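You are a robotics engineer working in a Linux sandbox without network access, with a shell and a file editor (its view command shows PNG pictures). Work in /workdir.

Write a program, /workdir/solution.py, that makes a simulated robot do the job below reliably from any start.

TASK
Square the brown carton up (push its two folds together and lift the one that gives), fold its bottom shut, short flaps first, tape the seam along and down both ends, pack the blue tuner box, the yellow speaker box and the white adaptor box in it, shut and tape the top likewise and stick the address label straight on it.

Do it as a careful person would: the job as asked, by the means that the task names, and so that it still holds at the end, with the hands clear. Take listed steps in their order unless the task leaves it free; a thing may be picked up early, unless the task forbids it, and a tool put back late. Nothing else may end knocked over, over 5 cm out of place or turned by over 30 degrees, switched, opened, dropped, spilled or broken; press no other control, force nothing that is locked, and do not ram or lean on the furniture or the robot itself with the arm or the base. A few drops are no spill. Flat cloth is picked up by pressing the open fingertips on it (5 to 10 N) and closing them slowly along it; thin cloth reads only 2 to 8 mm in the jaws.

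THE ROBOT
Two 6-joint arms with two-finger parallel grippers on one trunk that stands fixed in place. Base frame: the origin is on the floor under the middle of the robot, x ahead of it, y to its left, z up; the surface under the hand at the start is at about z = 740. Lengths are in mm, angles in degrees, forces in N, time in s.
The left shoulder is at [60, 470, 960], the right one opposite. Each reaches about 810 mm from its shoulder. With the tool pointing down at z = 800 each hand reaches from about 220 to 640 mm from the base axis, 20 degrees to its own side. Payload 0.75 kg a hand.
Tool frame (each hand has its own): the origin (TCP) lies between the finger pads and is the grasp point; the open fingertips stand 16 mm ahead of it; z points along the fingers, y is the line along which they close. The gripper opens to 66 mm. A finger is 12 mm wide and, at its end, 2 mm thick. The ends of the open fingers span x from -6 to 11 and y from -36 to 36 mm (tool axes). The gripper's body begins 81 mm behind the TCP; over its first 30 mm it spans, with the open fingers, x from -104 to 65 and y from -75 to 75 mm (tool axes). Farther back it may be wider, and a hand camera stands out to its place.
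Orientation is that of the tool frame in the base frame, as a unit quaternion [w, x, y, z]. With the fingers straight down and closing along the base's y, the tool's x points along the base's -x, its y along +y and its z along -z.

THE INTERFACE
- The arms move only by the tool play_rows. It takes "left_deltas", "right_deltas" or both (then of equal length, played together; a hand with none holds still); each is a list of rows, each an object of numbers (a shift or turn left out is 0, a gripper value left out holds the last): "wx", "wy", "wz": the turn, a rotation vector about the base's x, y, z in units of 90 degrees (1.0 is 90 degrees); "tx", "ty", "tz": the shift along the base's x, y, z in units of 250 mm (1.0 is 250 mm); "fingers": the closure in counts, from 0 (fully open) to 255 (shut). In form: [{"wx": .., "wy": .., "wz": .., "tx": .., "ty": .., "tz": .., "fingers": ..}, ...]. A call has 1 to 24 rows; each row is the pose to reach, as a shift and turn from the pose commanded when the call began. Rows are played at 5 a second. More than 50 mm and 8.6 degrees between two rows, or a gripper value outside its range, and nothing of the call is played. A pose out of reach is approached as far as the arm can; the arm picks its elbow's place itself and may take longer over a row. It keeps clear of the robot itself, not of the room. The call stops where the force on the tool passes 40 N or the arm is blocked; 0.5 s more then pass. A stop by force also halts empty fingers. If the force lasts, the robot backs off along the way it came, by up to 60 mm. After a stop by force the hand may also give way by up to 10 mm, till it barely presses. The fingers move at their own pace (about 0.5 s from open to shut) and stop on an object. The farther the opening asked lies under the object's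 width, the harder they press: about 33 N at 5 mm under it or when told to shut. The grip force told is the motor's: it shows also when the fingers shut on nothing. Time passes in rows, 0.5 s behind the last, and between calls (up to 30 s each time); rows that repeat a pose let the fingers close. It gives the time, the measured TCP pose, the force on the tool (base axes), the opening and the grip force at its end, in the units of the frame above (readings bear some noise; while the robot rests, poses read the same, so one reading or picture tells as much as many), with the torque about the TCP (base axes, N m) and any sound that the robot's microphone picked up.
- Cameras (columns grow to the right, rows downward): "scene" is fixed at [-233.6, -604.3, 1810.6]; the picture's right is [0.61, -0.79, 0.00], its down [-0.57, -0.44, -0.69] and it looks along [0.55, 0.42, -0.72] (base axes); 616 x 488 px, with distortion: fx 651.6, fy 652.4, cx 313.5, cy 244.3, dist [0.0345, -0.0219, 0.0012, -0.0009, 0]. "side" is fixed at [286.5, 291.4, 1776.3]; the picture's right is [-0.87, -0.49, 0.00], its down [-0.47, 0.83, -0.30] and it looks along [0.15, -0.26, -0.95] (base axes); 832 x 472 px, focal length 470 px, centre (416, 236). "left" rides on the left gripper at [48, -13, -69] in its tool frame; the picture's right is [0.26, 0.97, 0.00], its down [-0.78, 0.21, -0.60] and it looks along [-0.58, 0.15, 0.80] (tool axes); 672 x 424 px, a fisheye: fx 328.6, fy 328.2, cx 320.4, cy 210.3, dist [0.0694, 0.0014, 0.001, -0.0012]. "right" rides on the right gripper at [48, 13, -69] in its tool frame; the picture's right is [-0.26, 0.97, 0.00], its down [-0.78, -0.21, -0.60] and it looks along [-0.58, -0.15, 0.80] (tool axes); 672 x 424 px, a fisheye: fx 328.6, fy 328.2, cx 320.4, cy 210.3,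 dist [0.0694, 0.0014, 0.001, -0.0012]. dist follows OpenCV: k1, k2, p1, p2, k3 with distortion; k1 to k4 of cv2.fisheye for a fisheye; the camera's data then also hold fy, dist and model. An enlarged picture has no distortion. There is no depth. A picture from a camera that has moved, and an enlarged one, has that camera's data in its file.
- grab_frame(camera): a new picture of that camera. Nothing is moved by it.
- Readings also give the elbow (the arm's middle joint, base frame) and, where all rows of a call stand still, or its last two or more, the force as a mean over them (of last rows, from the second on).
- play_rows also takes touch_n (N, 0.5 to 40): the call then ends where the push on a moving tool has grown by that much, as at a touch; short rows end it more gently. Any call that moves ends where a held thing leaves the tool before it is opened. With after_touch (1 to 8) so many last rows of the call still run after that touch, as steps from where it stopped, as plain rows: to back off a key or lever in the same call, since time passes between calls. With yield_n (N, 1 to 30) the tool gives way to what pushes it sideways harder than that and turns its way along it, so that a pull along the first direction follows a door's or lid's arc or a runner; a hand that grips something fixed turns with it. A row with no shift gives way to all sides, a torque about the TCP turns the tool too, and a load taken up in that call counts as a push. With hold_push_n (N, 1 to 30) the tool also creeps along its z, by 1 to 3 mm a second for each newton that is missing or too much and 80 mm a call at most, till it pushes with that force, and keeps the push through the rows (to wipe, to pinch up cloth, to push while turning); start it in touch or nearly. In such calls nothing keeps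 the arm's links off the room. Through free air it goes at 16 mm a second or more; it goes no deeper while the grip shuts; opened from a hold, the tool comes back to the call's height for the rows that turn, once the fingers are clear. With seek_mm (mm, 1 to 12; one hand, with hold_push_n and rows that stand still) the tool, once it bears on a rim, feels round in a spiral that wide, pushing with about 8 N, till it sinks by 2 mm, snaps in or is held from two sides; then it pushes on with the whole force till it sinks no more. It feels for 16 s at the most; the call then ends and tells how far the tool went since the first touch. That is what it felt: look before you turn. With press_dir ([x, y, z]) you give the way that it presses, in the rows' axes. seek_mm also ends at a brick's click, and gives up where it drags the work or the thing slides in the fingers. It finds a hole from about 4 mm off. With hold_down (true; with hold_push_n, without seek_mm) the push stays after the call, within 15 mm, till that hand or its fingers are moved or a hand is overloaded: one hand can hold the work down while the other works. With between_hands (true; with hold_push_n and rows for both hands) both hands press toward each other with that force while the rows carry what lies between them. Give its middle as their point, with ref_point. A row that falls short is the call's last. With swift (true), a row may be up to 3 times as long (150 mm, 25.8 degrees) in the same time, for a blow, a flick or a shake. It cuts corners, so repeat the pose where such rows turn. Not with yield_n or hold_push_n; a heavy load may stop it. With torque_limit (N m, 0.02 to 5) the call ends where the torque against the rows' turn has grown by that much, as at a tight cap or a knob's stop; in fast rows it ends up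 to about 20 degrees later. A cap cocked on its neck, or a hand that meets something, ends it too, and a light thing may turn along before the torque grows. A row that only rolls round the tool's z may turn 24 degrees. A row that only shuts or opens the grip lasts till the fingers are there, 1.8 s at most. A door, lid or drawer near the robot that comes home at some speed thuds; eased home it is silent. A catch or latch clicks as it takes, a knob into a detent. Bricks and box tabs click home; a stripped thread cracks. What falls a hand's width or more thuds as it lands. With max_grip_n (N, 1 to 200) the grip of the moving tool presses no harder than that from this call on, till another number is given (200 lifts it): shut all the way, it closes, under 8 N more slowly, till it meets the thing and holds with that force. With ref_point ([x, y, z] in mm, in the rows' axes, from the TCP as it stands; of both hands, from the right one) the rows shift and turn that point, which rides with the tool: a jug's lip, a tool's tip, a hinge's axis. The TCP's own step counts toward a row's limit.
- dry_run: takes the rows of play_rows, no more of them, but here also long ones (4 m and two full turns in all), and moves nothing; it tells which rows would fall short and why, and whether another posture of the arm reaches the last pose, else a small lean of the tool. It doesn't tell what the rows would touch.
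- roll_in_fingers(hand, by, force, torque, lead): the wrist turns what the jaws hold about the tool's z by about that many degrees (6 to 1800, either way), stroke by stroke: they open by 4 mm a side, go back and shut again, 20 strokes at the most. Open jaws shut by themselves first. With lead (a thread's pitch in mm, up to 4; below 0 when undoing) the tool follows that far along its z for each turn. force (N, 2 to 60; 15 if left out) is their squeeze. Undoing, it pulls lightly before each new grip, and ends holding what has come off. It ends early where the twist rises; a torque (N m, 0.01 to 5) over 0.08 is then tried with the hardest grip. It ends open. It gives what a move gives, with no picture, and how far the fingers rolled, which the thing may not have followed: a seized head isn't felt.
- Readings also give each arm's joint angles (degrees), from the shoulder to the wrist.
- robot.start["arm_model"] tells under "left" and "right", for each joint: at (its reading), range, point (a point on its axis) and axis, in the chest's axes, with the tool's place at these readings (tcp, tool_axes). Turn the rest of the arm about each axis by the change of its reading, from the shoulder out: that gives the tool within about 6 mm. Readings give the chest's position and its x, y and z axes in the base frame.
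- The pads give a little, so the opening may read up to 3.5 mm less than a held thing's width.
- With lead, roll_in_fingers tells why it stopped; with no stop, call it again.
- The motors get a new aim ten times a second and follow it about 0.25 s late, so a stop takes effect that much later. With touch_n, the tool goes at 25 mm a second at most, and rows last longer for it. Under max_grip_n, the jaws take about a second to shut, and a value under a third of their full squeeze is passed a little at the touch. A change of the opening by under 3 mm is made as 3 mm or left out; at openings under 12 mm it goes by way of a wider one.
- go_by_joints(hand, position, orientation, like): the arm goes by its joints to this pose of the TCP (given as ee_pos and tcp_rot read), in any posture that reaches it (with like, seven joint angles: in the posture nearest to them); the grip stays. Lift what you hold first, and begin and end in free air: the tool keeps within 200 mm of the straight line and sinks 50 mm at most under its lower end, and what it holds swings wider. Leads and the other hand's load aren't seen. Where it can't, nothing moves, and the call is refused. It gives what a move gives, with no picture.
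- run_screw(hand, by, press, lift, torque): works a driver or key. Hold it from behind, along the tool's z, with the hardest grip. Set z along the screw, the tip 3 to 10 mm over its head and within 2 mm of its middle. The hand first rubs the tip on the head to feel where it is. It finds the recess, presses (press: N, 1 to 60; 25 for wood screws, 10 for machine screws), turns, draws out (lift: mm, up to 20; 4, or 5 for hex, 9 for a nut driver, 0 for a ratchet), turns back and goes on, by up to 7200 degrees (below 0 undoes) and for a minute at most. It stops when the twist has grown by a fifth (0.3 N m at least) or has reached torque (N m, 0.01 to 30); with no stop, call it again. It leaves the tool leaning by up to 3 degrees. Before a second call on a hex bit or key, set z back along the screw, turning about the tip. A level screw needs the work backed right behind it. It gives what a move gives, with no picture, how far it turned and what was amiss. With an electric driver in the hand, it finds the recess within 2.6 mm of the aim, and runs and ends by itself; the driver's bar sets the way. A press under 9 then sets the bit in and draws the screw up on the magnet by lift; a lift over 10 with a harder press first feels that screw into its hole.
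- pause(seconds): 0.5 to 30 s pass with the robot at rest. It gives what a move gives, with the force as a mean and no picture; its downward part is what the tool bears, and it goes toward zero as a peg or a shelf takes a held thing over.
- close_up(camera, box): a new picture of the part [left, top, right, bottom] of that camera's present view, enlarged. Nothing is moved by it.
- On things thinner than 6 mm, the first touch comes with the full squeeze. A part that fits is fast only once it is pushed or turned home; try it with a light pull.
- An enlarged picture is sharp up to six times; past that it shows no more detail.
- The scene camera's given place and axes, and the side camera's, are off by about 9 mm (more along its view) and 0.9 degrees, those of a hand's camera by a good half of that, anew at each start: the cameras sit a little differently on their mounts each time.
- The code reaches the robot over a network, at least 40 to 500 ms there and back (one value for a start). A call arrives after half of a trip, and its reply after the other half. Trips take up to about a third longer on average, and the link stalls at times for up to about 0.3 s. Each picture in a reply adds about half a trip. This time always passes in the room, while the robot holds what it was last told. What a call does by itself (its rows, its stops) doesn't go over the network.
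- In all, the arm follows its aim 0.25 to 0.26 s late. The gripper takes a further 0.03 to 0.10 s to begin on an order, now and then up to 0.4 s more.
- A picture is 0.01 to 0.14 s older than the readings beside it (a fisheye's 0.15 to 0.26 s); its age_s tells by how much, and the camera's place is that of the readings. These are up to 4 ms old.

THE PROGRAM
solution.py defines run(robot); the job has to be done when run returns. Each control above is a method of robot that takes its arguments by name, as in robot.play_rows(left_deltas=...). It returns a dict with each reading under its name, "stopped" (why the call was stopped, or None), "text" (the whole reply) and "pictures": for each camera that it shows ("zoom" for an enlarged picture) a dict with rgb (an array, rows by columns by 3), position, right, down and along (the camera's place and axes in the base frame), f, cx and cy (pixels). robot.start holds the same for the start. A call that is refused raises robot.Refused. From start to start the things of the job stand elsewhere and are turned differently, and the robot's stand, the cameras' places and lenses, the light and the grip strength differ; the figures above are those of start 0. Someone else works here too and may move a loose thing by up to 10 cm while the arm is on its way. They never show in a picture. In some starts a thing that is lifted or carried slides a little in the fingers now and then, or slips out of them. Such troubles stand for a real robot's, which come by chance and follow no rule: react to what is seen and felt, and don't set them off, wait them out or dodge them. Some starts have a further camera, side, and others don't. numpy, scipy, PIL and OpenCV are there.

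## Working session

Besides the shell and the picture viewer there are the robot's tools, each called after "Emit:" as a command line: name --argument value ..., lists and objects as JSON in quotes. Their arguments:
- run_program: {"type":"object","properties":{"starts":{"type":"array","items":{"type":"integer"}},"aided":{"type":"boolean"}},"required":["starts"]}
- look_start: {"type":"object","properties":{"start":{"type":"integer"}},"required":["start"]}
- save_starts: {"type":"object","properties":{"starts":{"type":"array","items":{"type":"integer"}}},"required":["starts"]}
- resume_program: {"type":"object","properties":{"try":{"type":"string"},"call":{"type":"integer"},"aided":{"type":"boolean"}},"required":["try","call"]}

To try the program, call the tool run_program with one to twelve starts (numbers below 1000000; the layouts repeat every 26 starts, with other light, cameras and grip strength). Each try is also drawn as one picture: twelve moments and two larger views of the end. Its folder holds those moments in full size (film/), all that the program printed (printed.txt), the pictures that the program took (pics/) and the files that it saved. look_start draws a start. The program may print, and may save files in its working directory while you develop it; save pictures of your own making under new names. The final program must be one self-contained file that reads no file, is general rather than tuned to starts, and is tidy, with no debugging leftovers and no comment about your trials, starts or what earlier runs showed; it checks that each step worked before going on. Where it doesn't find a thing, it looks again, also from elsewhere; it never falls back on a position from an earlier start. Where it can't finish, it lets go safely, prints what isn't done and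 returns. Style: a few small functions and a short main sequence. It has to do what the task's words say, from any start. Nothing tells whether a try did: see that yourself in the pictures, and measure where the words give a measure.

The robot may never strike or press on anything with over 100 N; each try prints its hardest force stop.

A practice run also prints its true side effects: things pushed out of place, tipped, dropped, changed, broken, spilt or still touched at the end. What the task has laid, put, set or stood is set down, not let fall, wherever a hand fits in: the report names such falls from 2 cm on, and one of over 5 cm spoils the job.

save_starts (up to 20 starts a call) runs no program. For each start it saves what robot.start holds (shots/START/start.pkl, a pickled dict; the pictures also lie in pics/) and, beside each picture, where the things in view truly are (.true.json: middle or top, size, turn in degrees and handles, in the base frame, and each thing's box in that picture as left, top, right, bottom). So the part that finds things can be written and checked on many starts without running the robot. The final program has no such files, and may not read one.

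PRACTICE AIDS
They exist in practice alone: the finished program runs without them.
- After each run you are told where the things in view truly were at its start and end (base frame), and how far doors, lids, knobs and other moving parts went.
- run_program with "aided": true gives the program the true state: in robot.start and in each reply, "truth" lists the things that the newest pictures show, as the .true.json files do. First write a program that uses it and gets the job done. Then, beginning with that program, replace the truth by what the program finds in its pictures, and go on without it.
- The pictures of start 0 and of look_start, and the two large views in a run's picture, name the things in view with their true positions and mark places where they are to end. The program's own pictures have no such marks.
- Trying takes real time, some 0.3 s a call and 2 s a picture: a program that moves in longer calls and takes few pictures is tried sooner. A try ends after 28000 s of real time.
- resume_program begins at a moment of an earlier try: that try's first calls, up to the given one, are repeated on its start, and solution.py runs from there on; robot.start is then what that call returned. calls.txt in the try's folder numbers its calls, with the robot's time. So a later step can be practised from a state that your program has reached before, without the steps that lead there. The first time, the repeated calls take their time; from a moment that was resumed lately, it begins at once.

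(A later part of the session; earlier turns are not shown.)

```bash
cd /workdir && cat p/a_geo.py p/b_arm.py
```

```text
"""Squares up a flat carton, shuts and tapes its bottom, packs three boxes, shuts and tapes its top and labels it.

Lengths are in mm, angles in degrees, forces in N. Poses and frames are 4 x 4 matrices in the base frame.
A solid is an array of blocks, a block is its eight corners.
"""
import copy
import itertools
import re

import cv2
import numpy as np
from scipy.optimize import least_squares
from scipy.spatial.transform import Rotation


class Trouble(Exception):
    """A step did not go as it should."""


def check(worked, complaint):
    if not worked:
        raise Trouble(complaint)


# ---------------------------------------------------------------- geometry

X, Y, Z = np.eye(3)
NONE = np.zeros(3)
TIP = 17.0
CUBE = np.array(list(itertools.product((-0.5, 0.5), repeat=3)))
inv = np.linalg.inv
norm = np.linalg.norm


def cos(angle):
    return np.cos(np.radians(angle))


def sin(angle):
    return np.sin(np.radians(angle))


def bearing(x, y):
    return np.degrees(np.arctan2(y, x))


def wrap(angle, period=360):
    return (angle + period / 2) % period - period / 2


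def unit(v):
    return np.asarray(v, float) / norm(v)


def pose(place, axes=np.eye(3)):
    T = np.eye(4)
    T[:3, :3], T[:3, 3] = axes, place
    return T


def shift(x=0.0, y=0.0, z=0.0):
    return pose([x, y, z])


def rx(angle):
    c, s = cos(angle), sin(angle)
    return np.array([[1, 0, 0, 0], [0, c, -s, 0], [0, s, c, 0], [0, 0, 0, 1]])


def ry(angle):
    c, s = cos(angle), sin(angle)
    return np.array([[c, 0, s, 0], [0, 1, 0, 0], [-s, 0, c, 0], [0, 0, 0, 1]])


def rz(angle):
    c, s = cos(angle), sin(angle)
    return np.array([[c, -s, 0, 0], [s, c, 0, 0], [0, 0, 1, 0], [0, 0, 0, 1]])


def level(x, y, z, yaw=0.0):
    return shift(x, y, z) @ rz(yaw)


def yaw_of(T):
    """The turn about the vertical of a frame whose y lies level."""
    return bearing(T[1, 1], -T[0, 1])


def put(T, points):
    return np.asarray(points, float) @ T[:3, :3].T + T[:3, 3]


def up(T, height):
    return shift(z=height) @ T


def back(T, distance):
    return T @ shift(z=-distance)


def about(point, turn):
    return pose(point) @ turn @ pose(-np.asarray(point, float))


def twist(step):
    """A shift and a rotation vector as a matrix."""
    return pose(step[:3], Rotation.from_rotvec(np.radians(step[3:6])).as_matrix())


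def between(A, B):
    """The shift and the rotation vector, in base axes, that lead from one pose to another."""
    return np.r_[B[:3, 3] - A[:3, 3], np.degrees(Rotation.from_matrix(B[:3, :3] @ A[:3, :3].T).as_rotvec())]


def moved(T, step):
    return pose(T[:3, 3] + step[:3], twist(step)[:3, :3] @ T[:3, :3])


def blend(A, B, share):
    return moved(A, share * between(A, B))


def apart(A, B):
    step = between(A, B)
    return norm(step[:3]), norm(step[3:])


def hand(tip, heading=0.0, lean=0.0, roll=0.0):
    """The tool pose with the fingertips at `tip`, pointing down but for `lean` toward `heading`.
    Without roll the fingers close across the heading and the camera trails."""
    return pose(tip) @ rz(heading) @ ry(180 - lean) @ rz(roll) @ shift(z=-TIP)


def block(centre, size):
    return CUBE * size + centre


def planes(solid):
    """Outward normals and offsets of the blocks' faces."""
    a, b, c = (solid[:, corners] for corners in ([0, 4, 0, 2, 0, 1], [1, 5, 1, 3, 2, 3], [2, 6, 4, 6, 4, 5]))
    normals = np.cross(b - a, c - a)
    normals *= np.sign((normals * (a - solid.mean(1, keepdims=True))).sum(2, keepdims=True)) / norm(normals, axis=2, keepdims=True)
    return normals, (normals * a).sum(2, keepdims=True)


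def distance(points, solid):
    """How far at least each point is from the nearest block."""
    normals, offsets = planes(solid)
    return (normals @ points.T - offsets).max(1).min(0)


def first_hit(rays, solid):
    """How far, in its own length, each ray from the origin gets before it meets a block."""
    normals, offsets = planes(solid)
    rate = normals @ rays.T + 1e-12
    reach = offsets / rate
    enter, leave = np.where(rate < 0, reach, 0).max(1), np.where(rate > 0, reach, np.inf).min(1)
    return np.where(enter < leave, enter, np.inf).min(0)
from a_geo import *


# ---------------------------------------------------------------- one arm

LIMITS = np.array([[-174, -103, 3, -174, -104, -174], [174, 69, 177, 174, 125, 174]], float)
UPPER_ARM, FOREARM, HAND = np.array([59.6, 0, 300]), 300.0, 199.8
PARK = np.array([0, -20, 105, 0, 80, 0.0])
OPEN = 66.0
SAG = np.array([0, 0.173, 0.09, 0.40, 0.186, 0])
STICTION = np.array([0.153, 0.443, 0.45, 0.12, 0.21, 0.146])
STIFFNESS = np.array([135, 320, 330, 140, 300, 20])
HAND_BALLS = np.array([[0, 52, -85, 28], [0, -52, -85, 28], [0, 0, -85, 28], [0, 0, -120, 32], [-82, 0, -118, 40],
                       [50, 0, -76, 24], [0, 0, -165, 42], [0, 0, -205, 45]], float)

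HAND_CORNERS = np.array([[0, 76, -100], [0, -76, -100], [-110, 0, -92], [-110, 0, -145]], float)


class Arm:
    """Kinematics of one arm, and the command that takes its soft joints where they are wanted.
    Joint angles are the true ones: the readings plus the offsets that the survey finds."""

    def __init__(self, name, start):
        self.name, self.side = name, 1 if name == 'left' else -1
        self.shoulder = np.array([60, 470 * self.side, 960.0])
        self.offset = np.zeros(6)
        self.take(None)
        self.read(start)
        self.give_in()
        self.command = self.aim(self.q)
        self.mount = self.given_mount = inv(self.fk(self.q)) @ camera_pose(start['pictures'][name])
        self.cast, self.past_fingers = NONE, np.float32(1)

    def read(self, reply):
        self.reading = np.delete(np.array(reply[self.name + '_joint angles'], float), 2)
        self.gap = reply[self.name + '_finger_gap']

    def take(self, thing, grasp=None, weight=0.0):
        """Notes what the hand holds, that thing's frame in the tool, and its mass."""
        self.holds, self.grasp, self.load, self.tip = thing, grasp, weight, TIP * Z

    def give_in(self):
        """After a stop the robot holds the arm where it has got to."""
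        self.q = self.reading + self.offset
        self.command = self.fk(self.reading)
        self.drag, self.push, self.checks = np.zeros(6), NONE, 0

    def chain(self, q):
        """A point on each joint's axis, the axes and the tool pose."""
        m = -self.side
        waist = pose(self.shoulder) @ rz(m * q[0])
        elbow = waist @ ry(q[1]) @ pose(UPPER_ARM) @ ry(q[2] - 90)
        wrist = elbow @ shift(FOREARM) @ rx(m * q[3])
        flange = wrist @ ry(q[4])
        frames = np.array([waist, waist, elbow, wrist, wrist, flange])
        axes = frames[range(6), :3, [2, 1, 1, 0, 1, 0]] * np.array([[m], [1], [1], [m], [1], [m]])
        return frames[:, :3, 3], axes, flange @ rx(m * q[5]) @ shift(HAND) @ ry(90)

    def fk(self, q):
        return self.chain(q)[2]

    def ik(self, T, near):
        """The joint angles for a tool pose that lie nearest to `near`; None if it is out of reach."""
        m, upper, bend = -self.side, norm(UPPER_ARM), bearing(UPPER_ARM[2], UPPER_ARM[0])
        w = T[:3, 3] - HAND * T[:3, 2] - self.shoulder
        d = norm(w)
        if not 60 < d < upper + FOREARM - 0.5:
            return None
        waist = bearing(w[0], w[1])
        lift = bearing(w[2], norm(w[:2])) - np.degrees(np.arccos((upper ** 2 + d * d - FOREARM ** 2) / (2 * upper * d))) - bend
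        elbow = np.degrees(np.arccos((d * d - upper ** 2 - FOREARM ** 2) / (2 * upper * FOREARM))) + bend
        W = (rz(waist) @ ry(lift + elbow - 90)).T[:3, :3] @ (T @ ry(-90))[:3, :3]
        options = np.array([[m * waist, lift, elbow, m * bearing(-s * W[2, 0], s * W[1, 0]),
                             s * bearing(W[0, 0], norm(W[0, 1:])), m * bearing(s * W[0, 2], s * W[0, 1])] for s in (1, -1)])
        options = near + wrap(options - near)
        return options[np.abs(options - near).sum(1).argmin()]

    def line(self, q, goal, rows):
        """Joint angles along a straight line to a pose, or along a line in joint space; None if a limit is met."""
        if goal.ndim == 1:
            return list(np.linspace(q, goal, rows + 1)[1:])
        start, path = self.fk(q), []
        for i in range(rows):
            q = self.ik(blend(start, goal, (i + 1) / rows), q)
            if q is None or (q < LIMITS[0]).any() or (q > LIMITS[1]).any():
                return None
            path.append(q)
        return path

    def follow(self, poses, bend=1):
        """Joint angles at short steps through these poses, the wrist bent this way all along; None if there are none."""
        start = self.ik(poses[0], np.array([0, 0, 90, 0, 90, 0.0]))
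        if start is None:
            return None
        if start[4] * bend < 0:
            start = start * [1, 1, 1, 1, -1, 1] + [0, 0, 0, 180, 0, 180]
        path = [wrap(start)]
        for T in poses:
            far, angle = apart(self.fk(path[-1]), T)
            line = self.line(path[-1], T, int(max(far / 40, angle / 10)) + 1)
            if line is None or min(q[4] * bend for q in line) < 6:
                return None
            path += line

    def ease(self, poses, bend=1):
        """By about how many degrees the joints keep off their limits, a straight wrist and a straight elbow along
        these poses, and by how many mm the hand keeps off the platform that the robot stands on."""
        path = self.follow(poses, bend)
        if path is None:
            return -np.inf
        corners = np.concatenate([put(self.fk(q - self.offset), HAND_CORNERS) for q in path])
        return min((path - LIMITS[0]).min(), (LIMITS[1] - path).min(), (path[:, 4] * bend).min() - 6, path[:, 2].min() - 22,
                   np.maximum(corners[:, 0] - 186, corners[:, 2] - 838).min())

    def torques(self, q):
        """What the arm's weight, its load and the wanted push put on each joint, in N m."""
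        points, axes, tool = self.chain(q)

        def of(place, force):
            return (axes * np.cross(place - points, force)).sum(1) / 1000
        down = -9.81 * Z
        weight = (of(0.25 * points[1] + 0.75 * points[2], 0.79 * down) * [1, 1, 0, 0, 0, 0]
                  + of(0.38 * points[2] + 0.62 * points[3], 0.73 * down) * [1, 1, 1, 0, 0, 0] + of(put(tool, -75 * Z), 0.955 * down))
        return weight, of(tool[:3, 3], self.load * down), of(put(tool, self.tip), self.push)

    def aim(self, q):
        """The pose to command so that the joints come to rest at q."""
        weight, load, push = self.torques(q)
        friction = (STICTION + [0, 0.087 * abs(weight[1] + load[1]), 0, 0, 0, 0]) * self.drag
        return self.fk(q - self.offset - SAG * weight + friction + np.degrees((push - load) / STIFFNESS))

    def rows(self, path, pushes, gap):
        """The rows for one call along these joint angles."""
        origin, rows = self.command, []
        for q, self.push in zip(path, pushes):
            self.drag, self.q = np.clip(self.drag + (q - self.q) / 0.15, -1, 1), q
            goal = self.aim(q)
            far, angle = apart(self.command, goal)
            self.command = blend(self.command, goal, 1 / max(1, far / 49.5, angle / 8.5))
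            step = between(origin, self.command) / [250, 250, 250, 90, 90, 90]
            rows.append(dict(zip(('tx', 'ty', 'tz', 'wx', 'wy', 'wz'), step.tolist())))
            if gap is not None:
                rows[-1]['fingers'] = round(255 * (1 - gap / OPEN))
        return rows

    def check_command(self):
        """In free air, what the arm misses its goal by is mostly an error in the command that it is thought to hold."""
        self.checks += 1
        self.command = moved(self.command, between(self.fk(self.q - self.offset), self.fk(self.reading)) * max(1 / self.checks, 0.25))

    def at(self):
        return self.fk(self.reading + self.offset)

    def goal(self):
        return self.fk(self.q)

    def balls(self, q):
        """Spheres (x, y, z, radius) that cover the forearm, the hand and what it holds."""
        points, _, tool = self.chain(q)
        fingers = [[0, s * (self.gap / 2 + y), z, r] for s in (1, -1) for y, z, r in ((1, 11, 7), (7, -12, 15), (13, -45, 27))]
        local = np.vstack([fingers, HAND_BALLS])
        if self.holds:
            local = np.vstack([local, np.c_[put(self.grasp, self.holds.balls[:, :3]), self.holds.balls[:, 3]]])
        forearm = np.linspace(points[2], points[3], 6)[:-1]
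        return np.vstack([np.c_[put(tool, local[:, :3]), local[:, 3]], np.c_[forearm, [45] * 5]])

    def to(self, *goals, gap=None, push=None):
        """An order for Bot.move: poses or joint angles to pass, the fingers' gap, and the force to end with."""
        return self, goals, gap, push


def easiest(plans, ease, enough=12):
    """The first of these plans that is easy enough, else the easiest."""
    best, chosen = -np.inf, None
    for plan in plans:
        if ease(plan) > best:
            best, chosen = ease(plan), plan
        if best >= enough:
            break
    check(chosen is not None, 'a pose is out of reach')
    return chosen


def camera_pose(picture):
    u, _, v = np.linalg.svd(np.column_stack([picture['right'], picture['down'], picture['along']]))
    return pose(picture['position'], u @ v)
```

```bash
cd /workdir && cat p/c_see.py p/d_things.py
```

```text
from b_arm import *


# ---------------------------------------------------------------- seeing

EDGES = np.array([(i, i | bit) for i in range(8) for bit in (1, 2, 4) if not i & bit])

# A colour is a range of tones (log red/green, log green/blue, log brightness) from lit to shaded, and a tolerance.
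BROWN = (0.20, 0.31, 5.0), (0.33, 0.55, 4.0), (0.09, 0.14, 1.2)
BLUE = (-0.31, -0.34, 4.9), (-0.48, -0.47, 4.2), (0.13, 0.12, 0.9)
YELLOW = (0.16, 0.8, 5.1), (0.2, 1.1, 4.4), (0.1, 0.25, 1.0)
WHITE = (0.01, 0.03, 5.6), (0.02, 0.06, 4.9), (0.09, 0.09, 0.35)
PAPER = (0.01, 0.01, 5.7), (0.01, 0.01, 5.3), (0.09, 0.07, 0.35)
RED = (0.6, 0.0, 4.9), (1.05, 0.12, 4.3), (0.3, 0.15, 1.0)
TAPE = (0.38, 0.68, 4.9), (0.43, 0.82, 4.2), (0.1, 0.18, 1.0)
GREEN = (-0.30, 0.12, 4.8), (-0.38, 0.15, 4.2), (0.12, 0.1, 1.0)


def sample(image, pixels):
    flat = pixels.astype(np.float32).reshape(-1, 2)
    padded = np.pad(flat, ((0, 1000 - len(flat) % 1000), (0, 0))).reshape(-1, 1000, 2)
    values = cv2.remap(image, padded, None, cv2.INTER_LINEAR)
    return values.reshape(-1, *image.shape[2:])[:len(flat)].reshape(pixels.shape[:-1] + image.shape[2:])


class View:
    """A hand camera's picture, with the joint readings that it was taken at."""

    def __init__(self, picture, arm, other):
        self.arm, self.lens = arm, {key: picture[key] for key in ('f', 'fy', 'cx', 'cy', 'dist')}
        self.reading = arm.ik(camera_pose(picture) @ inv(arm.given_mount), arm.reading)
        if self.reading is None:
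            self.reading = arm.reading
        self.rgb = cv2.GaussianBlur(picture['rgb'].astype(np.float32), (0, 0), 0.7)
        self.others = other.balls(other.reading + other.offset)
        self.settle()

    def settle(self):
        """Works out where the camera truly was, and masks what the robot hides."""
        self.frame = self.arm.fk(self.reading + self.arm.offset) @ self.arm.mount
        self.clear = np.pad(np.ones(np.subtract(self.rgb.shape[:2], 4), np.float32), 2) * self.arm.past_fingers
        for centre, radius in zip(self.local(self.others[:, :3]), self.others[:, 3]):
            if centre[2] > 0:
                cv2.circle(self.clear, self.project(centre).astype(int).tolist(), int(1.3 * radius * self.lens['f'] / norm(centre)), 0, -1)

    def local(self, points):
        return put(inv(self.frame), points)

    def project(self, points):
        """Pixels of points in the camera's own frame."""
        k, lens = self.lens['dist'], self.lens
        radius = np.hypot(points[..., 0], points[..., 1]) + 1e-9
        angle = np.arctan2(radius, points[..., 2])
        square = np.minimum(angle, 1.5) ** 2
        scale = angle * (1 + square * (k[0] + square * (k[1] + square * (k[2] + square * k[3])))) / radius
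        return points[..., :2] * scale[..., None] * [lens['f'], lens['fy']] + [lens['cx'], lens['cy']]

    def shows(self, points):
        """For each point, whether it lies in the picture and the robot doesn't hide it."""
        return sample(self.clear, self.project(self.local(points))) > 0.99

    def tones(self):
        log = np.log(self.rgb + 8)
        return np.stack([log[..., 0] - log[..., 1], log[..., 1] - log[..., 2], log.mean(2)], 2) - self.arm.cast

    def like(self, *colours):
        """For each pixel, from 0 to 1, how well it matches one of these colours."""
        tones, best = self.tones(), 0
        for lit, shaded, tolerance in colours:
            off, span = (tones - lit) / tolerance, np.subtract(shaded, lit) / tolerance
            off -= np.clip(off @ span / (span @ span), 0, 1)[..., None] * span
            best = np.maximum(best, np.exp(-(off ** 2).sum(2)))
        return best.astype(np.float32)


def on_edges(solid, spots):
    corners = solid.reshape(-1, 3)
    first, second, share = spots
    return corners[first] + (corners[second] - corners[first]) * share[:, None]


def outline(view, solid, spacing):
    """Spots on the outline of a solid in the camera's frame, with their pixels and outward normals."""
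    corners = solid.reshape(-1, 3)
    ends = (EDGES + 8 * np.arange(len(solid))[:, None, None]).reshape(-1, 2)
    counts = np.round(norm(corners[ends[:, 0]] - corners[ends[:, 1]], axis=1) / spacing).astype(int)
    spots = (*np.repeat(ends, counts, 0).T, np.concatenate([(np.arange(n) + 0.5) / max(n, 1) for n in counts]))
    points = on_edges(solid, spots)
    aside = np.cross(points, corners[spots[1]] - corners[spots[0]])
    aside *= norm(points, axis=1, keepdims=True) / (norm(aside, axis=1, keepdims=True) + 1e-9) / view.lens['f']
    hit = np.array([np.isfinite(first_hit(points + pixels * aside, solid)) for pixels in (-2, -0.3, 0.3, 2)])
    keep = (hit[0] == hit[1]) & (hit[2] == hit[3]) & (hit[1] != hit[2])
    points, aside = points[keep], (aside * np.where(hit[1], 1, -1)[:, None])[keep]
    pixels = view.project(points)
    normals = view.project(points + aside) - pixels
    return tuple(part[keep] for part in spots), pixels, normals / norm(normals, axis=1, keepdims=True)


def find_edges(view, like, solid, reach, spacing):
    """Where the picture has an edge of the right colour within `reach` pixels of the outline."""
    spots, pixels, normals = outline(view, solid, spacing)
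    steps = np.arange(-reach - 3, reach + 3.01, 0.5)
    lines = pixels[:, None] + normals[:, None] * steps[:, None]
    alike, clear, rgb = sample(like, lines), sample(view.clear, lines), sample(view.rgb, lines)
    strength = (norm(rgb[:, 8:-4] - rgb[:, 4:-8], axis=2) * np.clip(alike[:, :-12] - alike[:, 12:], 0, 1)
                * clear[:, :-12] * clear[:, 12:])
    best = strength.argmax(1)
    good = np.nonzero((strength.max(1) > 5) & (best > 0) & (best < strength.shape[1] - 1))[0]
    before, peak, after = (strength[good, best[good] + i] for i in (-1, 0, 1))
    offsets = steps[6 + best[good]] + 0.25 * (before - after) / (before - 2 * peak + after - 1e-9)
    visible = (sample(view.clear, pixels) > 0.99).sum()
    return tuple(part[good] for part in spots), pixels[good] + normals[good] * offsets[:, None], normals[good], visible


def misses(view, solid, edges):
    spots, pixels, normals, _ = edges
    return ((view.project(on_edges(solid, spots)) - pixels) * normals).sum(1)


def adjust(views, model, edges, x, sigma, scale):
    """Least squares on the edges found, with little weight on those that miss by more than `scale` pixels."""
    def cost(x):
        off = np.concatenate([misses(*each) for each in zip(views, model(x), edges)]) / scale
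        return np.r_[0.5 * np.sign(off) * np.sqrt(np.log1p(off ** 2)), x / sigma]
    return least_squares(cost, x, x_scale=sigma, max_nfev=12).x


def fit(views, likes, model, sigma, reaches, x=None, spacing=8.0):
    """Varies x by about sigma till the solids of model(x), one for each view, lie on the edges seen.
    Gives x and the share of the visible outline that was found."""
    sigma = np.array(sigma, float)
    x = np.zeros(len(sigma)) if x is None else x
    for reach in reaches:
        edges = [find_edges(*each, reach, spacing) for each in zip(views, likes, model(x))]
        x = adjust(views, model, edges, x, sigma, max(0.7, reach / 5))
    found = sum((np.abs(misses(*each)) < 2).sum() for each in zip(views, model(x), edges))
    return x, found / max(sum(each[3] for each in edges), 25)


def contrast(view, like, solid, shifts, cell):
    """For each shift of the solid, how much of its outline parts this colour from another, and how much is in view."""
    spots, _, normals = outline(view, solid, max(cell, 1.5) * 1.5)
    points = on_edges(solid, spots)
    pixels = view.project(points + shifts[:, None])
    across = normals * (1 + 0.7 * cell * view.lens['f'] / norm(points, axis=1, keepdims=True))
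    clear = sample(view.clear, pixels - across) * sample(view.clear, pixels + across)
    return np.array([((sample(like, pixels - across) - sample(like, pixels + across)) * clear).sum(1), clear.sum(1), clear.sum(1) * 0 + len(points)])


def search(views, likes, solid, frame, span, turns, cell):
    """The level shift and turn of a frame at which the solid stands out best."""
    steps = np.arange(-int(span / cell), int(span / cell) + 1) * cell
    shifts = np.array([(x, y, 0) for x in steps for y in steps])
    best = -np.inf, frame
    for turn in turns:
        turned = about(frame[:3, 3], rz(turn)) @ frame
        parted, clear, whole = sum(contrast(view, like, view.local(put(turned, solid)), shifts @ view.frame[:3, :3], cell)
                                   for view, like in zip(views, likes))
        score = parted / (clear + 0.2 * whole + 1)
        if score.max() > best[0]:
            best = score.max(), pose(shifts[score.argmax()]) @ turned
    return best[1]
from c_see import *


# ---------------------------------------------------------------- the things of the job

TABLE, BOARD = 740.0, 748.0
LENGTH, WIDTH, HALF, FLAP, CARD = 240.0, 170.0, 50.7, 86.5, 4.0
FRONT, LEFT, BACK, RIGHT = range(4)
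TOP = HALF + CARD / 2
LYING = ry(-90)


def panel(side, wall=90.0, angle=0.0):
    """The frame of an upper flap: on the middle of its crease, x out along the flap, z off its inner face.
    The carton's frame lies in its middle, with y along the seam and z up; `wall` is the angle at its left fold."""
    slant = np.array([sin(wall), -cos(wall), 0])
    way, middle = [(Y, -slant * WIDTH), (slant, Y * LENGTH), (-Y, slant * WIDTH), (-slant, -Y * LENGTH)][side]
    inward = np.cross(way, Z)
    crease = middle / 2 - inward * CARD / 2 + Z * (HALF - CARD * (side % 2))
    return pose(crease, np.column_stack([Z, -way, inward])) @ ry(-angle)


def carton_shape(angles):
    """Walls and flaps, from the wall angle, the four upper flaps' angles and the lower flaps' common one."""
    wall, lower, blocks = angles[0], angles[5], []
    for side, upper in enumerate(angles[1:5]):
        width, half = (LENGTH, WIDTH)[side % 2], HALF - CARD * (side % 2)
        flap = block([FLAP / 2, 0, 0], [FLAP, width - 6, CARD])
        blocks += [put(panel(side, wall), block([-half, 0, 0], [2 * half, width, CARD])),
                   put(panel(side, wall, upper), flap), put(panel(side, wall, lower), flap) * [1, 1, -1]]
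    return np.array(blocks)


def disc(centre, radius, height, parts=8):
    side = 2 * radius * np.tan(np.pi / 2 / parts)
    return [put(pose(centre) @ rz(180 * i / parts), block(NONE, [1.99 * radius, side, height])) for i in range(parts)]


class Thing:
    """Something of known shape and colour, and where it is thought to be."""

    def __init__(self, name, colours, shape, frame, angles=(), balls=((0, 0, 0, 10),)):
        self.name, self.colours, self.shape, self.frame = name, colours, shape, frame
        self.angles, self.balls = np.array(angles, float), np.array(balls, float)

    def blocks(self, angles=None):
        return self.shape(self.angles if angles is None else angles) if callable(self.shape) else np.array(self.shape)

    def solid(self):
        return put(self.frame, self.blocks())

    def place(self):
        return self.frame[:3, 3]


def locate(thing, views, span, turns, cell, give=()):
    """Looks for a thing within `span` and these turns of where it is thought to be, its angles within `give`.
    Gives its frame, its angles and the share of its outline that was found."""
    likes = [view.like(*thing.colours) for view in views]
    start = search(views, likes, thing.blocks(), thing.frame, span, turns, cell)
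    start = search(views, likes, thing.blocks(), start, 15, range(-6, 7, 3), 5)
    foot = thing.solid()[..., 2].min()

    def state(x):
        frame, blocks = moved(start, np.r_[x[:2], 0, 0, 0, x[2]]), thing.blocks(thing.angles + x[3:])
        return up(frame, foot - put(frame, blocks)[..., 2].min()), blocks

    def model(x):
        solid = put(*state(x))
        return [view.local(solid) for view in views]
    sigma = np.r_[10, 10, 5, np.maximum(give, 1e-3)]
    x, found = fit(views, likes, model, sigma, (20, 14, 9, 5, 3) if len(give) else (9, 5, 3), spacing=8 if len(give) else 4)
    return state(x)[0], thing.angles + x[3:], found


# ---------------------------------------------------------------- calibration

SURVEY = np.array([[19, -32, 123, 27, 80, -6], [94, -26, 145, -70, 57, -26], [74, -7, 128, -27, 32, 87],
                   [45, 7, 95, 16, 66, 8], [1, 42, 77, 73, 98, 67], [-1, 3, 143, 85, 66, -20]], float)
FINGER = np.array([[x, y, z] for xs, ys, z in (((-13.3, 14.6), (36.9, 49.2), -15), ((-2.4, 8), (34, 35.9), 16.9))
                   for x in xs for y in ys])


def find_mount(arm, views):
    """Where the camera truly sits, from the fingers: they are what stays dark in all its pictures."""
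    view = copy.copy(views[0])
    view.rgb = np.max([each.rgb for each in views], 0)
    light = view.rgb.mean(2)
    bright, dark = np.median(light[:100]), np.percentile(light[150:], 15)
    like = np.clip(3 * ((bright + dark) / 2 - light) / (bright - dark) + 0.5, 0, 1).astype(np.float32)
    view.clear = np.ones_like(like)
    fingers = put(inv(arm.mount), [FINGER, FINGER * [1, -1, 1]])
    shifts = np.array(list(itertools.product(np.arange(-16.0, 17, 2), repeat=3)))
    rough = shifts[contrast(view, like, fingers, shifts, 1.2)[0].argmax()]
    x, _ = fit([view], [like], lambda x: [put(twist(x), fingers)], [4, 4, 7, 0.35, 0.35, 0.35], (10, 6, 3, 3), np.r_[rough, NONE], 1.5)
    arm.mount = arm.mount @ inv(twist(x))
    arm.past_fingers = cv2.erode((like < 0.5).astype(np.float32), np.ones((7, 7)))


def find_cast(arm, views, carton):
    """How this camera tints the carton's brown."""
    spots = put(carton.frame, [(7, y, z) for y in range(-150, 151, 10) for z in range(-100, 101, 10)])
    tones = [sample(view.tones(), pixels)[sample(view.clear, pixels) > 0.99]
             for view in views for pixels in [view.project(view.local(spots))]]
    arm.cast = arm.cast + np.median(np.concatenate(tones), 0) - BROWN[0]


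def own_edges(view, like, carton):
    """The flat carton's edges in one view, however far off its camera's place still is."""
    frame = search([view], [like], carton.blocks(), carton.frame, 70, range(-8, 9, 4), 10)
    solid = view.local(put(frame, carton.blocks()))
    x, _ = fit([view], [like], lambda x: [put(twist(x), solid)], [30, 30, 30, 4, 4, 4], (18, 12, 7, 4))
    return find_edges(view, like, put(twist(x), solid), 3, 8)


def reconcile(arms, pairs, carton, edges=None):
    """Finds the joints' offsets, the cameras' mounts and the things' places that make these pairs of view and thing agree.
    The flat carton may lie a little on a board. Gives the share of the outlines that is then found."""
    things = list(dict.fromkeys(thing for _, thing in pairs))
    views, shapes = [view for view, _ in pairs], {thing: thing.blocks() for thing in things}

    def state(x):
        return ({arm: (arm.offset + part[:6], about(TIP * Z, twist(part[6:])) @ arm.mount) for arm, part in zip(arms, x[:24].reshape(2, -1))},
                {thing: moved(thing.frame, part) for thing, part in zip(things, x[24:].reshape(-1, 6))})

    def model(x):
        hands, frames = state(x)
        cameras = {view: inv(view.arm.fk(view.reading + hands[view.arm][0]) @ hands[view.arm][1]) for view in set(views)}
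        return [put(cameras[view] @ frames[thing], shapes[thing]) for view, thing in pairs]
    sigma = np.concatenate([[1.5, 1.5, 1.5, 3, 3, 3, 0.7, 0.7, 0.7, 0.4, 0.4, 0.4]] * 2 + [
        [30, 30, 1.5, 0.3, 0.3, 5] if thing is carton and not edges else [30, 30, 0.1, 0.01, 0.01, 5] for thing in things])
    x = np.zeros(len(sigma))
    for scale in (40, 8) if edges else ():
        x = adjust(views, model, edges, x, sigma, scale)
    x, found = fit(views, [view.like(*thing.colours) for view, thing in pairs], model, sigma, (6, 3) if edges else (8, 5, 3), x)
    hands, frames = state(x)
    for arm, (offset, arm.mount) in hands.items():
        arm.q, arm.offset = arm.q + offset - arm.offset, offset
    for thing in things:
        thing.frame = frames[thing]
    for view in set(views):
        view.settle()
    return found


def calibrate(arms, views, carton):
    """Finds the flat carton and, by it, how the arms and cameras truly stand."""
    for arm in arms:
        find_mount(arm, [view for view in views if view.arm is arm])
    for view in views:
        view.settle()
    carton.frame = search(views, [view.like(BROWN) for view in views], carton.blocks(), carton.frame, 225, range(-32, 33, 8), 25)
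    for arm in arms:
        find_cast(arm, [view for view in views if view.arm is arm], carton)
    return reconcile(arms, [(view, carton) for view in views], carton, [own_edges(view, view.like(BROWN), carton) for view in views])
```

```bash
cd /workdir && cat p/e_bot.py p/f_carton.py
```

```text
from d_things import *


# ---------------------------------------------------------------- the robot at its table

ROOM = np.array([block([500, 0, BOARD - 50], [2000, 3000, 100]), block([-100, 0, 738], [580, 3000, 200]),
                 block([60, 470, 850], [140, 140, 380]), block([60, -470, 850], [140, 140, 380])])
SIGHT = unit([0, -0.22, 1])
VANTAGES = (-130, 220, 380), (-30, 150, 450), (-220, 120, 330)
CLOSE = (-110, 0, 290), (-140, 90, 380), (-40, -60, 420)
SEARCHES = (24, (-6, 0, 6), 8), (132, range(-40, 41, 8), 12), (224, range(-90, 90, 10), 14)


def poised(bend):
    """An arm clear of the table, its wrist bent by this much."""
    return np.array([10, -30, 120, 0, bend, 0.0])


class Bot:
    """Both arms, and the things that they have to keep clear of."""

    def __init__(self, robot):
        self.robot = robot
        self.left, self.right = self.arms = [Arm(name, robot.start) for name in ('left', 'right')]
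        self.things, self.heard = {}, []

    def other(self, arm):
        return self.right if arm is self.left else self.left

    def call(self, control, arms, **arguments):
        """A control that moves these arms."""
        try:
            reply = getattr(self.robot, control)(**arguments)
        except self.robot.Refused as refusal:
            for arm in arms:
                arm.give_in()
            raise Trouble(str(refusal))
        for arm in self.arms:
            arm.read(reply)
        self.heard += ', '.join(re.findall(r'^heard: (.*)', reply['text'], re.M)).split(', ')
        trouble = reply['stopped'] or ''.join(re.findall(r'^\w+ hand out of reach.*', reply['text'], re.M))
        if trouble:
            for arm in arms:
                arm.give_in()
            raise Trouble(trouble)

    def paths(self, orders, mm, deg):
        """Joint angles, row by row, that take the arms through their goals in step with each other."""
        paths = [[arm.q] for arm, *_ in orders]
        for leg in range(max(len(goals) for _, goals, *_ in orders)):
            def lines(rows):
                found = [arm.line(path[-1], goals[min(leg, len(goals) - 1)], rows) for path, (arm, goals, *_) in zip(paths, orders)]
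                if None in found:
                    raise Trouble('a pose is out of reach')
                return found
            sizes = [np.divide(apart(arm.fk(a), arm.fk(b)), (mm, deg)).max()
                     for (arm, *_), path, line in zip(orders, paths, lines(8)) for a, b in zip(path[-1:] + line, line)]
            paths = [path + line for path, line in zip(paths, lines(max(1, int(np.ceil(8 * max(sizes))))))]
        return [path[1:] for path in paths]

    def move(self, *orders, mm=36, deg=6.5, free=False, rest=0, **options):
        """Plays orders made by Arm.to, by at most mm and deg a row, and then `rest` still rows."""
        paths, rest = self.paths(orders, mm, deg), max(rest, 2 * free)
        pushes = [list(np.linspace(arm.push, arm.push if push is None else push, len(path) + 1)[1:])
                  for (arm, _, _, push), path in zip(orders, paths)]
        paths, pushes = ([each + each[-1:] * rest for each in lists] for lists in (paths, pushes))
        for part in np.array_split(range(len(paths[0])), -(-len(paths[0]) // 24)):
            rows = {arm.name + '_deltas': arm.rows([path[i] for i in part], [push[i] for i in part], gap)
                    for (arm, _, gap, _), path, push in zip(orders, paths, pushes)}
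            self.call('play_rows', [arm for arm, *_ in orders], **rows, **options)
        for arm, *_ in orders if free else ():
            if np.abs(arm.reading + arm.offset - arm.q).max() > 8:
                self.swing(arm, arm.q)
            arm.check_command()

    def swing(self, arm, q):
        """By the robot's own joint move, for where rows have left the arm in another posture."""
        arm.q, arm.push, arm.checks = q, NONE, 0
        arm.command = arm.aim(q)
        x, y, z, w = Rotation.from_matrix(arm.command[:3, :3]).as_quat().tolist()
        self.call('go_by_joints', [arm], hand=arm.name, position=arm.command[:3, 3].tolist(), orientation=[w, x, y, z],
                  like=np.insert(q - arm.offset, 2, 0).tolist())

    def grip(self, arms, gap, **options):
        """A flap that slides between the closing fingers stops the call, so there is a second one."""
        try:
            self.move(*(arm.to(arm.q, gap=gap) for arm in arms), rest=3, **options)
        except Trouble:
            self.move(*(arm.to(arm.q, gap=gap) for arm in arms), rest=3, **options)

    def clearances(self, arm, path):
        """How far the arm is from everything else at each of these joint angles."""
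        solid = np.concatenate([ROOM] + [thing.solid() for thing in self.things.values() if thing is not arm.holds])
        balls, other = np.array([arm.balls(q) for q in path]), self.other(arm).balls(self.other(arm).q)
        room = distance(balls[..., :3].reshape(-1, 3), solid).reshape(len(path), -1)
        mutual = (norm(balls[:, :, None, :3] - other[:, :3], axis=3) - other[:, 3]).min(2)
        return (np.minimum(room, mutual) - balls[..., 3]).min(1)

    def margin(self, arm, route):
        """By how much a route through these joint angles keeps the clearance that it should; that is less near its ends."""
        path = np.concatenate([np.linspace(a, b, 2 + int(np.abs(b - a).max() / 4)) for a, b in zip([arm.q] + route, route)])
        clear, way = self.clearances(arm, path), np.r_[0, np.cumsum(np.abs(np.diff(path, axis=0)).max(1))]
        return (clear - np.minimum(35, np.minimum(clear[0] + way, clear[-1] + way[-1] - way))).min()

    def bend_over(self, arm, **options):
        """Takes the wrist to the other side of straight, with no row ending near that singular posture."""
        way = -np.sign(arm.q[4])
        self.travel(arm, poised(-20 * way), **options)
        self.move(arm.to(poised(arm.offset[4] - 2.1 * way)), deg=4)
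        self.move(arm.to(poised(arm.offset[4] + 6.1 * way)), mm=48, deg=8.4)
        self.move(arm.to(poised(20 * way)), deg=4, free=True)

    def travel(self, arm, *poses, gap=None, bend=1, **options):
        """Through free air to these joint angles, or to the first pose in a posture that can follow the others."""
        path = poses if poses[0].ndim == 1 else arm.follow(poses, bend)
        check(path is not None, 'a pose is out of reach')
        q = path[0]
        if q[4] * arm.q[4] < 0:
            self.bend_over(arm, **options)
        routes, best = [[q]], (-np.inf, None)
        for lift in np.outer((12, 25, 45), [0, -1, 0, 0, 0, 0]):
            home = np.r_[PARK[:3], arm.q[3:]] + lift, np.r_[PARK[:3], q[3:]] + lift
            routes += [[(arm.q + q) / 2 + lift, q], [arm.q + lift, q + lift, q], [arm.q + lift, *home, q + lift, q]]
        for route in routes:
            best = max(best, (self.margin(arm, route), route), key=lambda each: each[0])
            if best[0] > -1:
                break
        if best[0] < -30:
            raise Trouble('no free way for the %s arm' % arm.name)
        self.move(arm.to(*best[1], gap=gap, push=NONE), free=True, **options)

    def look(self, arm):
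        return View(self.robot.grab_frame(camera=arm.name)['pictures'][arm.name], arm, self.other(arm))

    def vantage(self, arm, target, offset):
        """The easiest posture that aims the open hand's camera at a point from this offset, mirrored for the right arm."""
        def facing(v):
            return rz(bearing(v[0], v[1])) @ ry(bearing(v[2], norm(v[:2])))
        for inward in np.arange(0, 0.8, 0.1):
            eye = target + np.multiply(offset, [1, arm.side, 1])
            eye[:2] += inward * (arm.shoulder - eye)[:2]
            poses = [pose(eye) @ facing(target - eye) @ rz(180 + roll) @ inv(facing(arm.mount[:3, :3] @ SIGHT)) @ pose(-arm.mount[:3, 3])
                     for roll in range(-80, 81, 20)]
            postures = [arm.follow([T])[0] for T in poses if arm.ease([T]) > 5]
            postures = [q for q in postures if self.clearances(arm, [q])[0] > 25]
            if postures:
                return min(postures, key=lambda q: norm(q[3:] - PARK[3:]))
        raise Trouble('no place to look from')

    def look_at(self, arms, target, offset):
        for arm in arms:
            self.travel(arm, self.vantage(arm, target, offset), gap=OPEN)
        return [self.look(arm) for arm in arms]

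    def find(self, thing, arms, views=None, offsets=VANTAGES, give=(), enough=0.6):
        """Sees where a thing is: near where it is thought to be, else farther round, else from elsewhere."""
        for offset in ((None,) if views else ()) + offsets:
            views = views if offset is None else self.look_at(arms, thing.place(), offset)
            results = []
            for span, turns, cell in SEARCHES:
                results.append(locate(thing, views, span, turns, cell, give))
                if results[-1][2] > max(enough, 0.7):
                    break
            frame, angles, found = max(results, key=lambda result: result[2])
            if found > enough:
                thing.frame, thing.angles, self.things[thing.name] = frame, angles, thing
                return views
        raise Trouble('the %s is not to be found' % thing.name)
from e_bot import *


# ---------------------------------------------------------------- taking stock

BOXES = (('blue tuner box', BLUE, (120, 50, 40)), ('yellow speaker box', YELLOW, (110, 42, 36)), ('white adaptor box', WHITE, (140, 54, 48)))
GUN = [block([-93.5, -17, 0], [119, 28, 34])] + disc([33, 8, 0], 55, 48)
FEEDER_TOP = 823.0


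def survey(bot):
    """Looks at the flat carton from many postures, which also shows how the arms and cameras truly stand."""
    carton = bot.carton = Thing('carton', [BROWN], carton_shape, level(450, -20, TABLE + 7) @ LYING, [2, 0, 0, 0, 0, 0])
    views = []
    for q in SURVEY:
        bot.move(*(arm.to(q) for arm in bot.arms), free=True)
        views += [bot.look(arm) for arm in bot.arms]
    if calibrate(bot.arms, views, carton) < 0.6:
        raise Trouble('the flat carton is not to be found')
    bot.things[carton.name] = carton
    take_stock(bot, views)


def take_stock(bot, views):
    """Finds the other things, and the lane between the two boards in which the carton is worked on."""
    def find(arm, name, colours, shape, frame, enough=0.35, **more):
        thing = Thing(name, colours, shape, frame, **more)
        bot.find(thing, [arm], views, enough=enough)
        return thing
    x, y, _ = bot.carton.place()
    orders = find(bot.left, 'order board', [GREEN], [block(NONE, [220, 340, 1])], level(x + 40, y + 390, BOARD))
    bot.boxes = [find(bot.left, name, [colour], [block(NONE, size)], up(orders.frame, size[2] / 2),
                      balls=[(x, 0, 0, 36) for x in (-45, 0, 45)]) for name, colour, size in BOXES]
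    bot.label = find(bot.right, 'label', [PAPER], [block(NONE, [114, 76, 0.5])], level(x + 100, y - 300, FEEDER_TOP), balls=[(30, 0, 0, 40)])
    reconcile(bot.arms, [(view, thing) for view in views for thing in bot.things.values() if view.shows(thing.solid()).sum() > 2], bot.carton)
    bot.things['feeder'] = Thing('feeder', [], [block([26, 0, -37.5], [118, 120, 75])], bot.label.frame)
    bot.gun = find(bot.right, 'tape gun', [RED, TAPE], GUN, bot.label.frame @ shift(-80, -130, -46),
                   balls=[(-130, -17, 0, 25), (33, 8, 0, 60), (120, -35, 0, 40)])
    tools = Thing('packing board', [], [block(NONE, [340, 260, 1])], bot.label.frame @ shift(-70, -55, BOARD - FEEDER_TOP))
    middle = np.array([[470, (orders.place()[1] + tools.place()[1]) / 2, BOARD]])
    left, right = (distance(middle, board.solid())[0] for board in (orders, tools))
    bot.lane = level(478, middle[0, 1] + (left - right) / 2, TABLE, np.mean([wrap(yaw_of(board.frame), 90) for board in (orders, tools)]))
    bot.lane_width = left + right


def in_lane(bot, wanted, leeway):
    """The y nearest to the wanted one that is within `leeway` of the lane's middle."""
    return np.clip(wanted, bot.lane[1, 3] - leeway, bot.lane[1, 3] + leeway)


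def resting(bot, frame, height=0.0, angles=None):
    """This frame of the carton, raised or lowered till the carton's lowest corner is at this height over the table."""
    return up(frame, TABLE + height - put(frame, bot.carton.blocks(angles))[..., 2].min())


def see_carton(bot, frame=None, wall=None, upper=None, give=(1, 3, 3, 3, 3, 0)):
    """Notes how the carton should now be, then looks where it is and how far its wall and upper flaps are turned."""
    carton = bot.carton
    carton.angles[0] = carton.angles[0] if wall is None else wall
    carton.angles[1:5] = carton.angles[1:5] if upper is None else upper
    carton.frame = resting(bot, carton.frame if frame is None else frame)
    views = bot.find(carton, bot.arms, give=give)
    carton.frame = resting(bot, carton.frame)
    return views


# ---------------------------------------------------------------- squaring the carton up

FOLD = (LENGTH + WIDTH) / 2


def floor_of(carton):
    """The level frame on the table under a carton that lies on its front wall."""
    return level(*carton.place()[:2], TABLE, yaw_of(carton.frame))


def drag_flat(bot):
    """Slides the flat carton, under the fingertips, to where both folds can be got at."""
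    goal = bot.lane @ shift(y=min(0, bot.lane_width / 2 - FOLD - 24))

    def tips(F, height):
        return [F @ hand([0, y, z + height], -45 * arm.side, 12) for arm, y, z in zip(bot.arms, (160, -150), (9, 14))]
    for _ in range(3):
        start = floor_of(bot.carton)
        far, angle = apart(start, goal)
        if far < 12 and angle < 4:
            return
        for arm, *poses in zip(bot.arms, tips(start, 40), tips(start, 0), tips(goal, 0)):
            bot.travel(arm, *poses, gap=0)
        bot.move(*(arm.to(T, push=-9 * Z) for arm, T in zip(bot.arms, tips(start, 0))), mm=7)
        pull = 2 * unit(goal[:3, 3] - start[:3, 3]) - 9 * Z
        bot.move(*(arm.to(T, push=pull) for arm, T in zip(bot.arms, tips(goal, 0))), mm=10, deg=2, rest=1)
        bot.move(*(arm.to(T, push=NONE) for arm, T in zip(bot.arms, tips(goal, 40))), mm=10)
        see_carton(bot, goal @ LYING, give=(0, 0, 0, 0, 0, 0))
    check(apart(floor_of(bot.carton), goal)[0] < 22, 'the flat carton does not slide')


def left_fold(F, y=0.0, z=0.0):
    """The shut left fingers on the table, their inner edge at the height of the left fold's crease."""
    return F @ hand([-32, FOLD + 7.5 + y, 1 + z], -90, 21, 180)


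def right_fold(F, y=0.0, z=0.0, lean=7.6):
    """The right fingers astride the right fold: the inner one on the back wall, the outer one's edge in the crease."""
    return F @ hand([-32, -FOLD + y + 15 * cos(lean), 10 + z + 15 * sin(lean)], 90, lean, 90)


def press_folds(bot, F, force):
    """Pushes the folds together and lifts the right one. Tells whether the carton gave."""
    left, right = bot.arms
    inward = F[:3, 1]

    def squeeze(force, *place, **options):
        bot.move(left.to(left_fold(F), push=-force * inward - 7 * Z), right.to(right_fold(F, *place), push=force * inward), **options)
        return norm(put(left.at(), TIP * Z) - put(right.at(), [0, -15, TIP]))
    bot.travel(left, left_fold(F, 10, 40), left_fold(F), gap=0)
    bot.travel(right, right_fold(F, -10, 40), right_fold(F), right_fold(F, 140, 160, 45), gap=30)
    bot.move(left.to(left_fold(F, 9), push=-7 * Z), right.to(right_fold(F, -10), push=-9 * Z), mm=6, rest=1)
    bot.move(left.to(left_fold(F), push=-10 * inward - 7 * Z), right.to(right_fold(F), push=10 * inward - 10 * Z), mm=2)
    flat = squeeze(12, rest=2)
    squeeze(12, 0, 18, mm=4)
    squeeze(force, 0, 20, mm=0.4, rest=2)
    squeeze(force - 4, 0, 42, mm=5)
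    squeeze(17, 6, 64, 22, mm=4, deg=2)
    if flat - squeeze(12, 19, 86, 28, mm=5, rest=2) > 11:
        return True
    squeeze(8, 0, 8, 20, mm=8)
    bot.move(left.to(left_fold(F, 9), left_fold(F, 10, 40), push=NONE), right.to(right_fold(F, -10, 3), right_fold(F, -10, 40), push=NONE), mm=6)
    return False


def open_out(bot, F):
    """Works the creases loose: the right fold goes up and over till the carton is about square, and is let down again."""
    left, right = bot.arms

    def arc(walls, force, over=0):
        poses = [right_fold(F, WIDTH * (1 - cos(wall)), WIDTH * sin(wall) - 8 + over, np.interp(wall, (35, 70), (28, 45))) for wall in walls]
        bot.move(left.to(left_fold(F), push=-force * F[:3, 1] - 4 * Z), right.to(*poses, push=force * F[:3, 1]), mm=8, deg=3)
    arc((42, 52, 62, 72, 80), 4)
    arc((70, 60, 50), 1, 7)
    bot.move(left.to(left_fold(F)), right.to(right_fold(F, 20, 130, 28), right_fold(F, -10, 150, 28), push=NONE), mm=10)
    bot.move(left.to(left_fold(F, 8), left_fold(F, 8, 90), push=NONE), mm=12)


def pop(bot):
    for force in (25, 28, 31, 34, 34):
        drag_flat(bot)
        F = floor_of(bot.carton)
        gave = press_folds(bot, F, force)
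        if gave:
            open_out(bot, F)
        see_carton(bot, F @ LYING, wall=20 if gave else 2, give=(10, 1, 1, 1, 1, 0))
        if bot.carton.angles[0] > 12:
            return
    raise Trouble('the folds do not give')


def stand_up(bot):
    """Takes the half-open carton by its back bottom flap and stands it bottom up."""
    carton, arm = bot.carton, bot.left if bot.lane[1, 3] > 0 else bot.right
    wall = carton.angles[0] + 10
    goal = resting(bot, level(405, bot.lane[1, 3], 0))
    spot = [FLAP - 28, WIDTH * cos(wall) / 2, 0]

    def plan(skew):
        pinch = hand(spot, 180 + skew * arm.side, 90, -90 * arm.side)
        pick, grasp = carton.frame @ panel(BACK, carton.angles[0]) @ about(spot, ry(27)) @ pinch, panel(BACK, wall) @ pinch
        way = [resting(bot, blend(pick @ inv(grasp), goal, share), 25, [wall, 0, 0, 0, 0, 0]) @ grasp for share in np.linspace(0, 1, 6)]
        return up(back(pick, 42), 30), back(pick, 40), pick, *way, goal @ grasp
    _, before, pick, *way, place = poses = easiest(map(plan, (30, 22, 38, 15, 26, 34, 8)), arm.ease, 15)
    bot.travel(bot.other(arm), PARK)
    bot.travel(arm, *poses, gap=50)
    bot.move(arm.to(before), free=True)
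    bot.move(arm.to(pick), mm=12)
    bot.grip([arm], 0)
    check(arm.gap > 1, 'the flap is not in the fingers')
    bot.move(arm.to(*way), mm=15, deg=4)
    bot.move(arm.to(place), mm=6)
    bot.grip([arm], 40)
    bot.move(arm.to(back(place, 55)), mm=15)
    see_carton(bot, goal, wall=wall, give=(10, 3, 3, 3, 3, 0))


def shear(bot, sides, along, furthest, last):
    """Each hand takes the long flap of its side, this far from the middle; they shear the carton to the furthest angle and set it down at the last."""
    start, first = bot.carton.frame, bot.carton.angles[0]

    def held(wall, x=390):
        return resting(bot, level(x, in_lane(bot, 0, bot.lane_width / 2 - 115 - WIDTH / 2 * abs(cos(wall))), 0))
    goal = held(last, 405)
    out = [(blend(start, held(wall), min(1, i / 3)), wall) for i, wall in enumerate(np.linspace(first, furthest, 7))]
    home = [(held(wall), wall) for wall in np.linspace(furthest, last, 4)[1:-1]] + [(goal, last)]

    def plan(arm, side, lean):
        def grasp(frame, wall, height=0.0):
            return frame @ hand(put(panel(side, wall), [FLAP - 22 + height, 0, 0]) + arm.side * along * Y, -90 * arm.side, lean, 180)
        return [grasp(start, first, 50), grasp(start, first), *(grasp(*stage, 8) for stage in out + home), grasp(goal, last), grasp(goal, last, 50)]
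    plans = [easiest((plan(arm, side, lean) for lean in (35, 42, 49, 56)), arm.ease, 8) for arm, side in zip(bot.arms, sides)]

    def move(begin, end, **options):
        bot.move(*(arm.to(*poses[begin:end]) for arm, poses in zip(bot.arms, plans)), **options)
    for arm, poses in zip(bot.arms, plans):
        bot.travel(arm, *poses, gap=40)
    move(1, 2, mm=12)
    bot.grip(bot.arms, 0)
    check(min(arm.gap for arm in bot.arms) > 1, 'the long flaps are not in the fingers')
    move(2, -5, mm=10, rest=2)
    move(-5, -2, mm=10)
    move(-2, -1, mm=4, rest=1)
    bot.grip(bot.arms, 40)
    move(-1, None, mm=15)
    see_carton(bot, goal, wall=last, give=(8, 3, 3, 3, 3, 0))


def square(bot):
    """Shears the carton so far past square that it springs back to square."""
    carton = bot.carton
    if carton.angles[0] < 52:
        shear(bot, (FRONT, BACK), 22, 112, 60)
    if carton.angles[0] < 87:
        shear(bot, (BACK, FRONT), 45, 140, 90)
    if carton.angles[0] > 94:
        shear(bot, (FRONT, BACK), 45, 46, 90)
    check(abs(carton.angles[0] - 90) < 5, 'the carton is not square')
```

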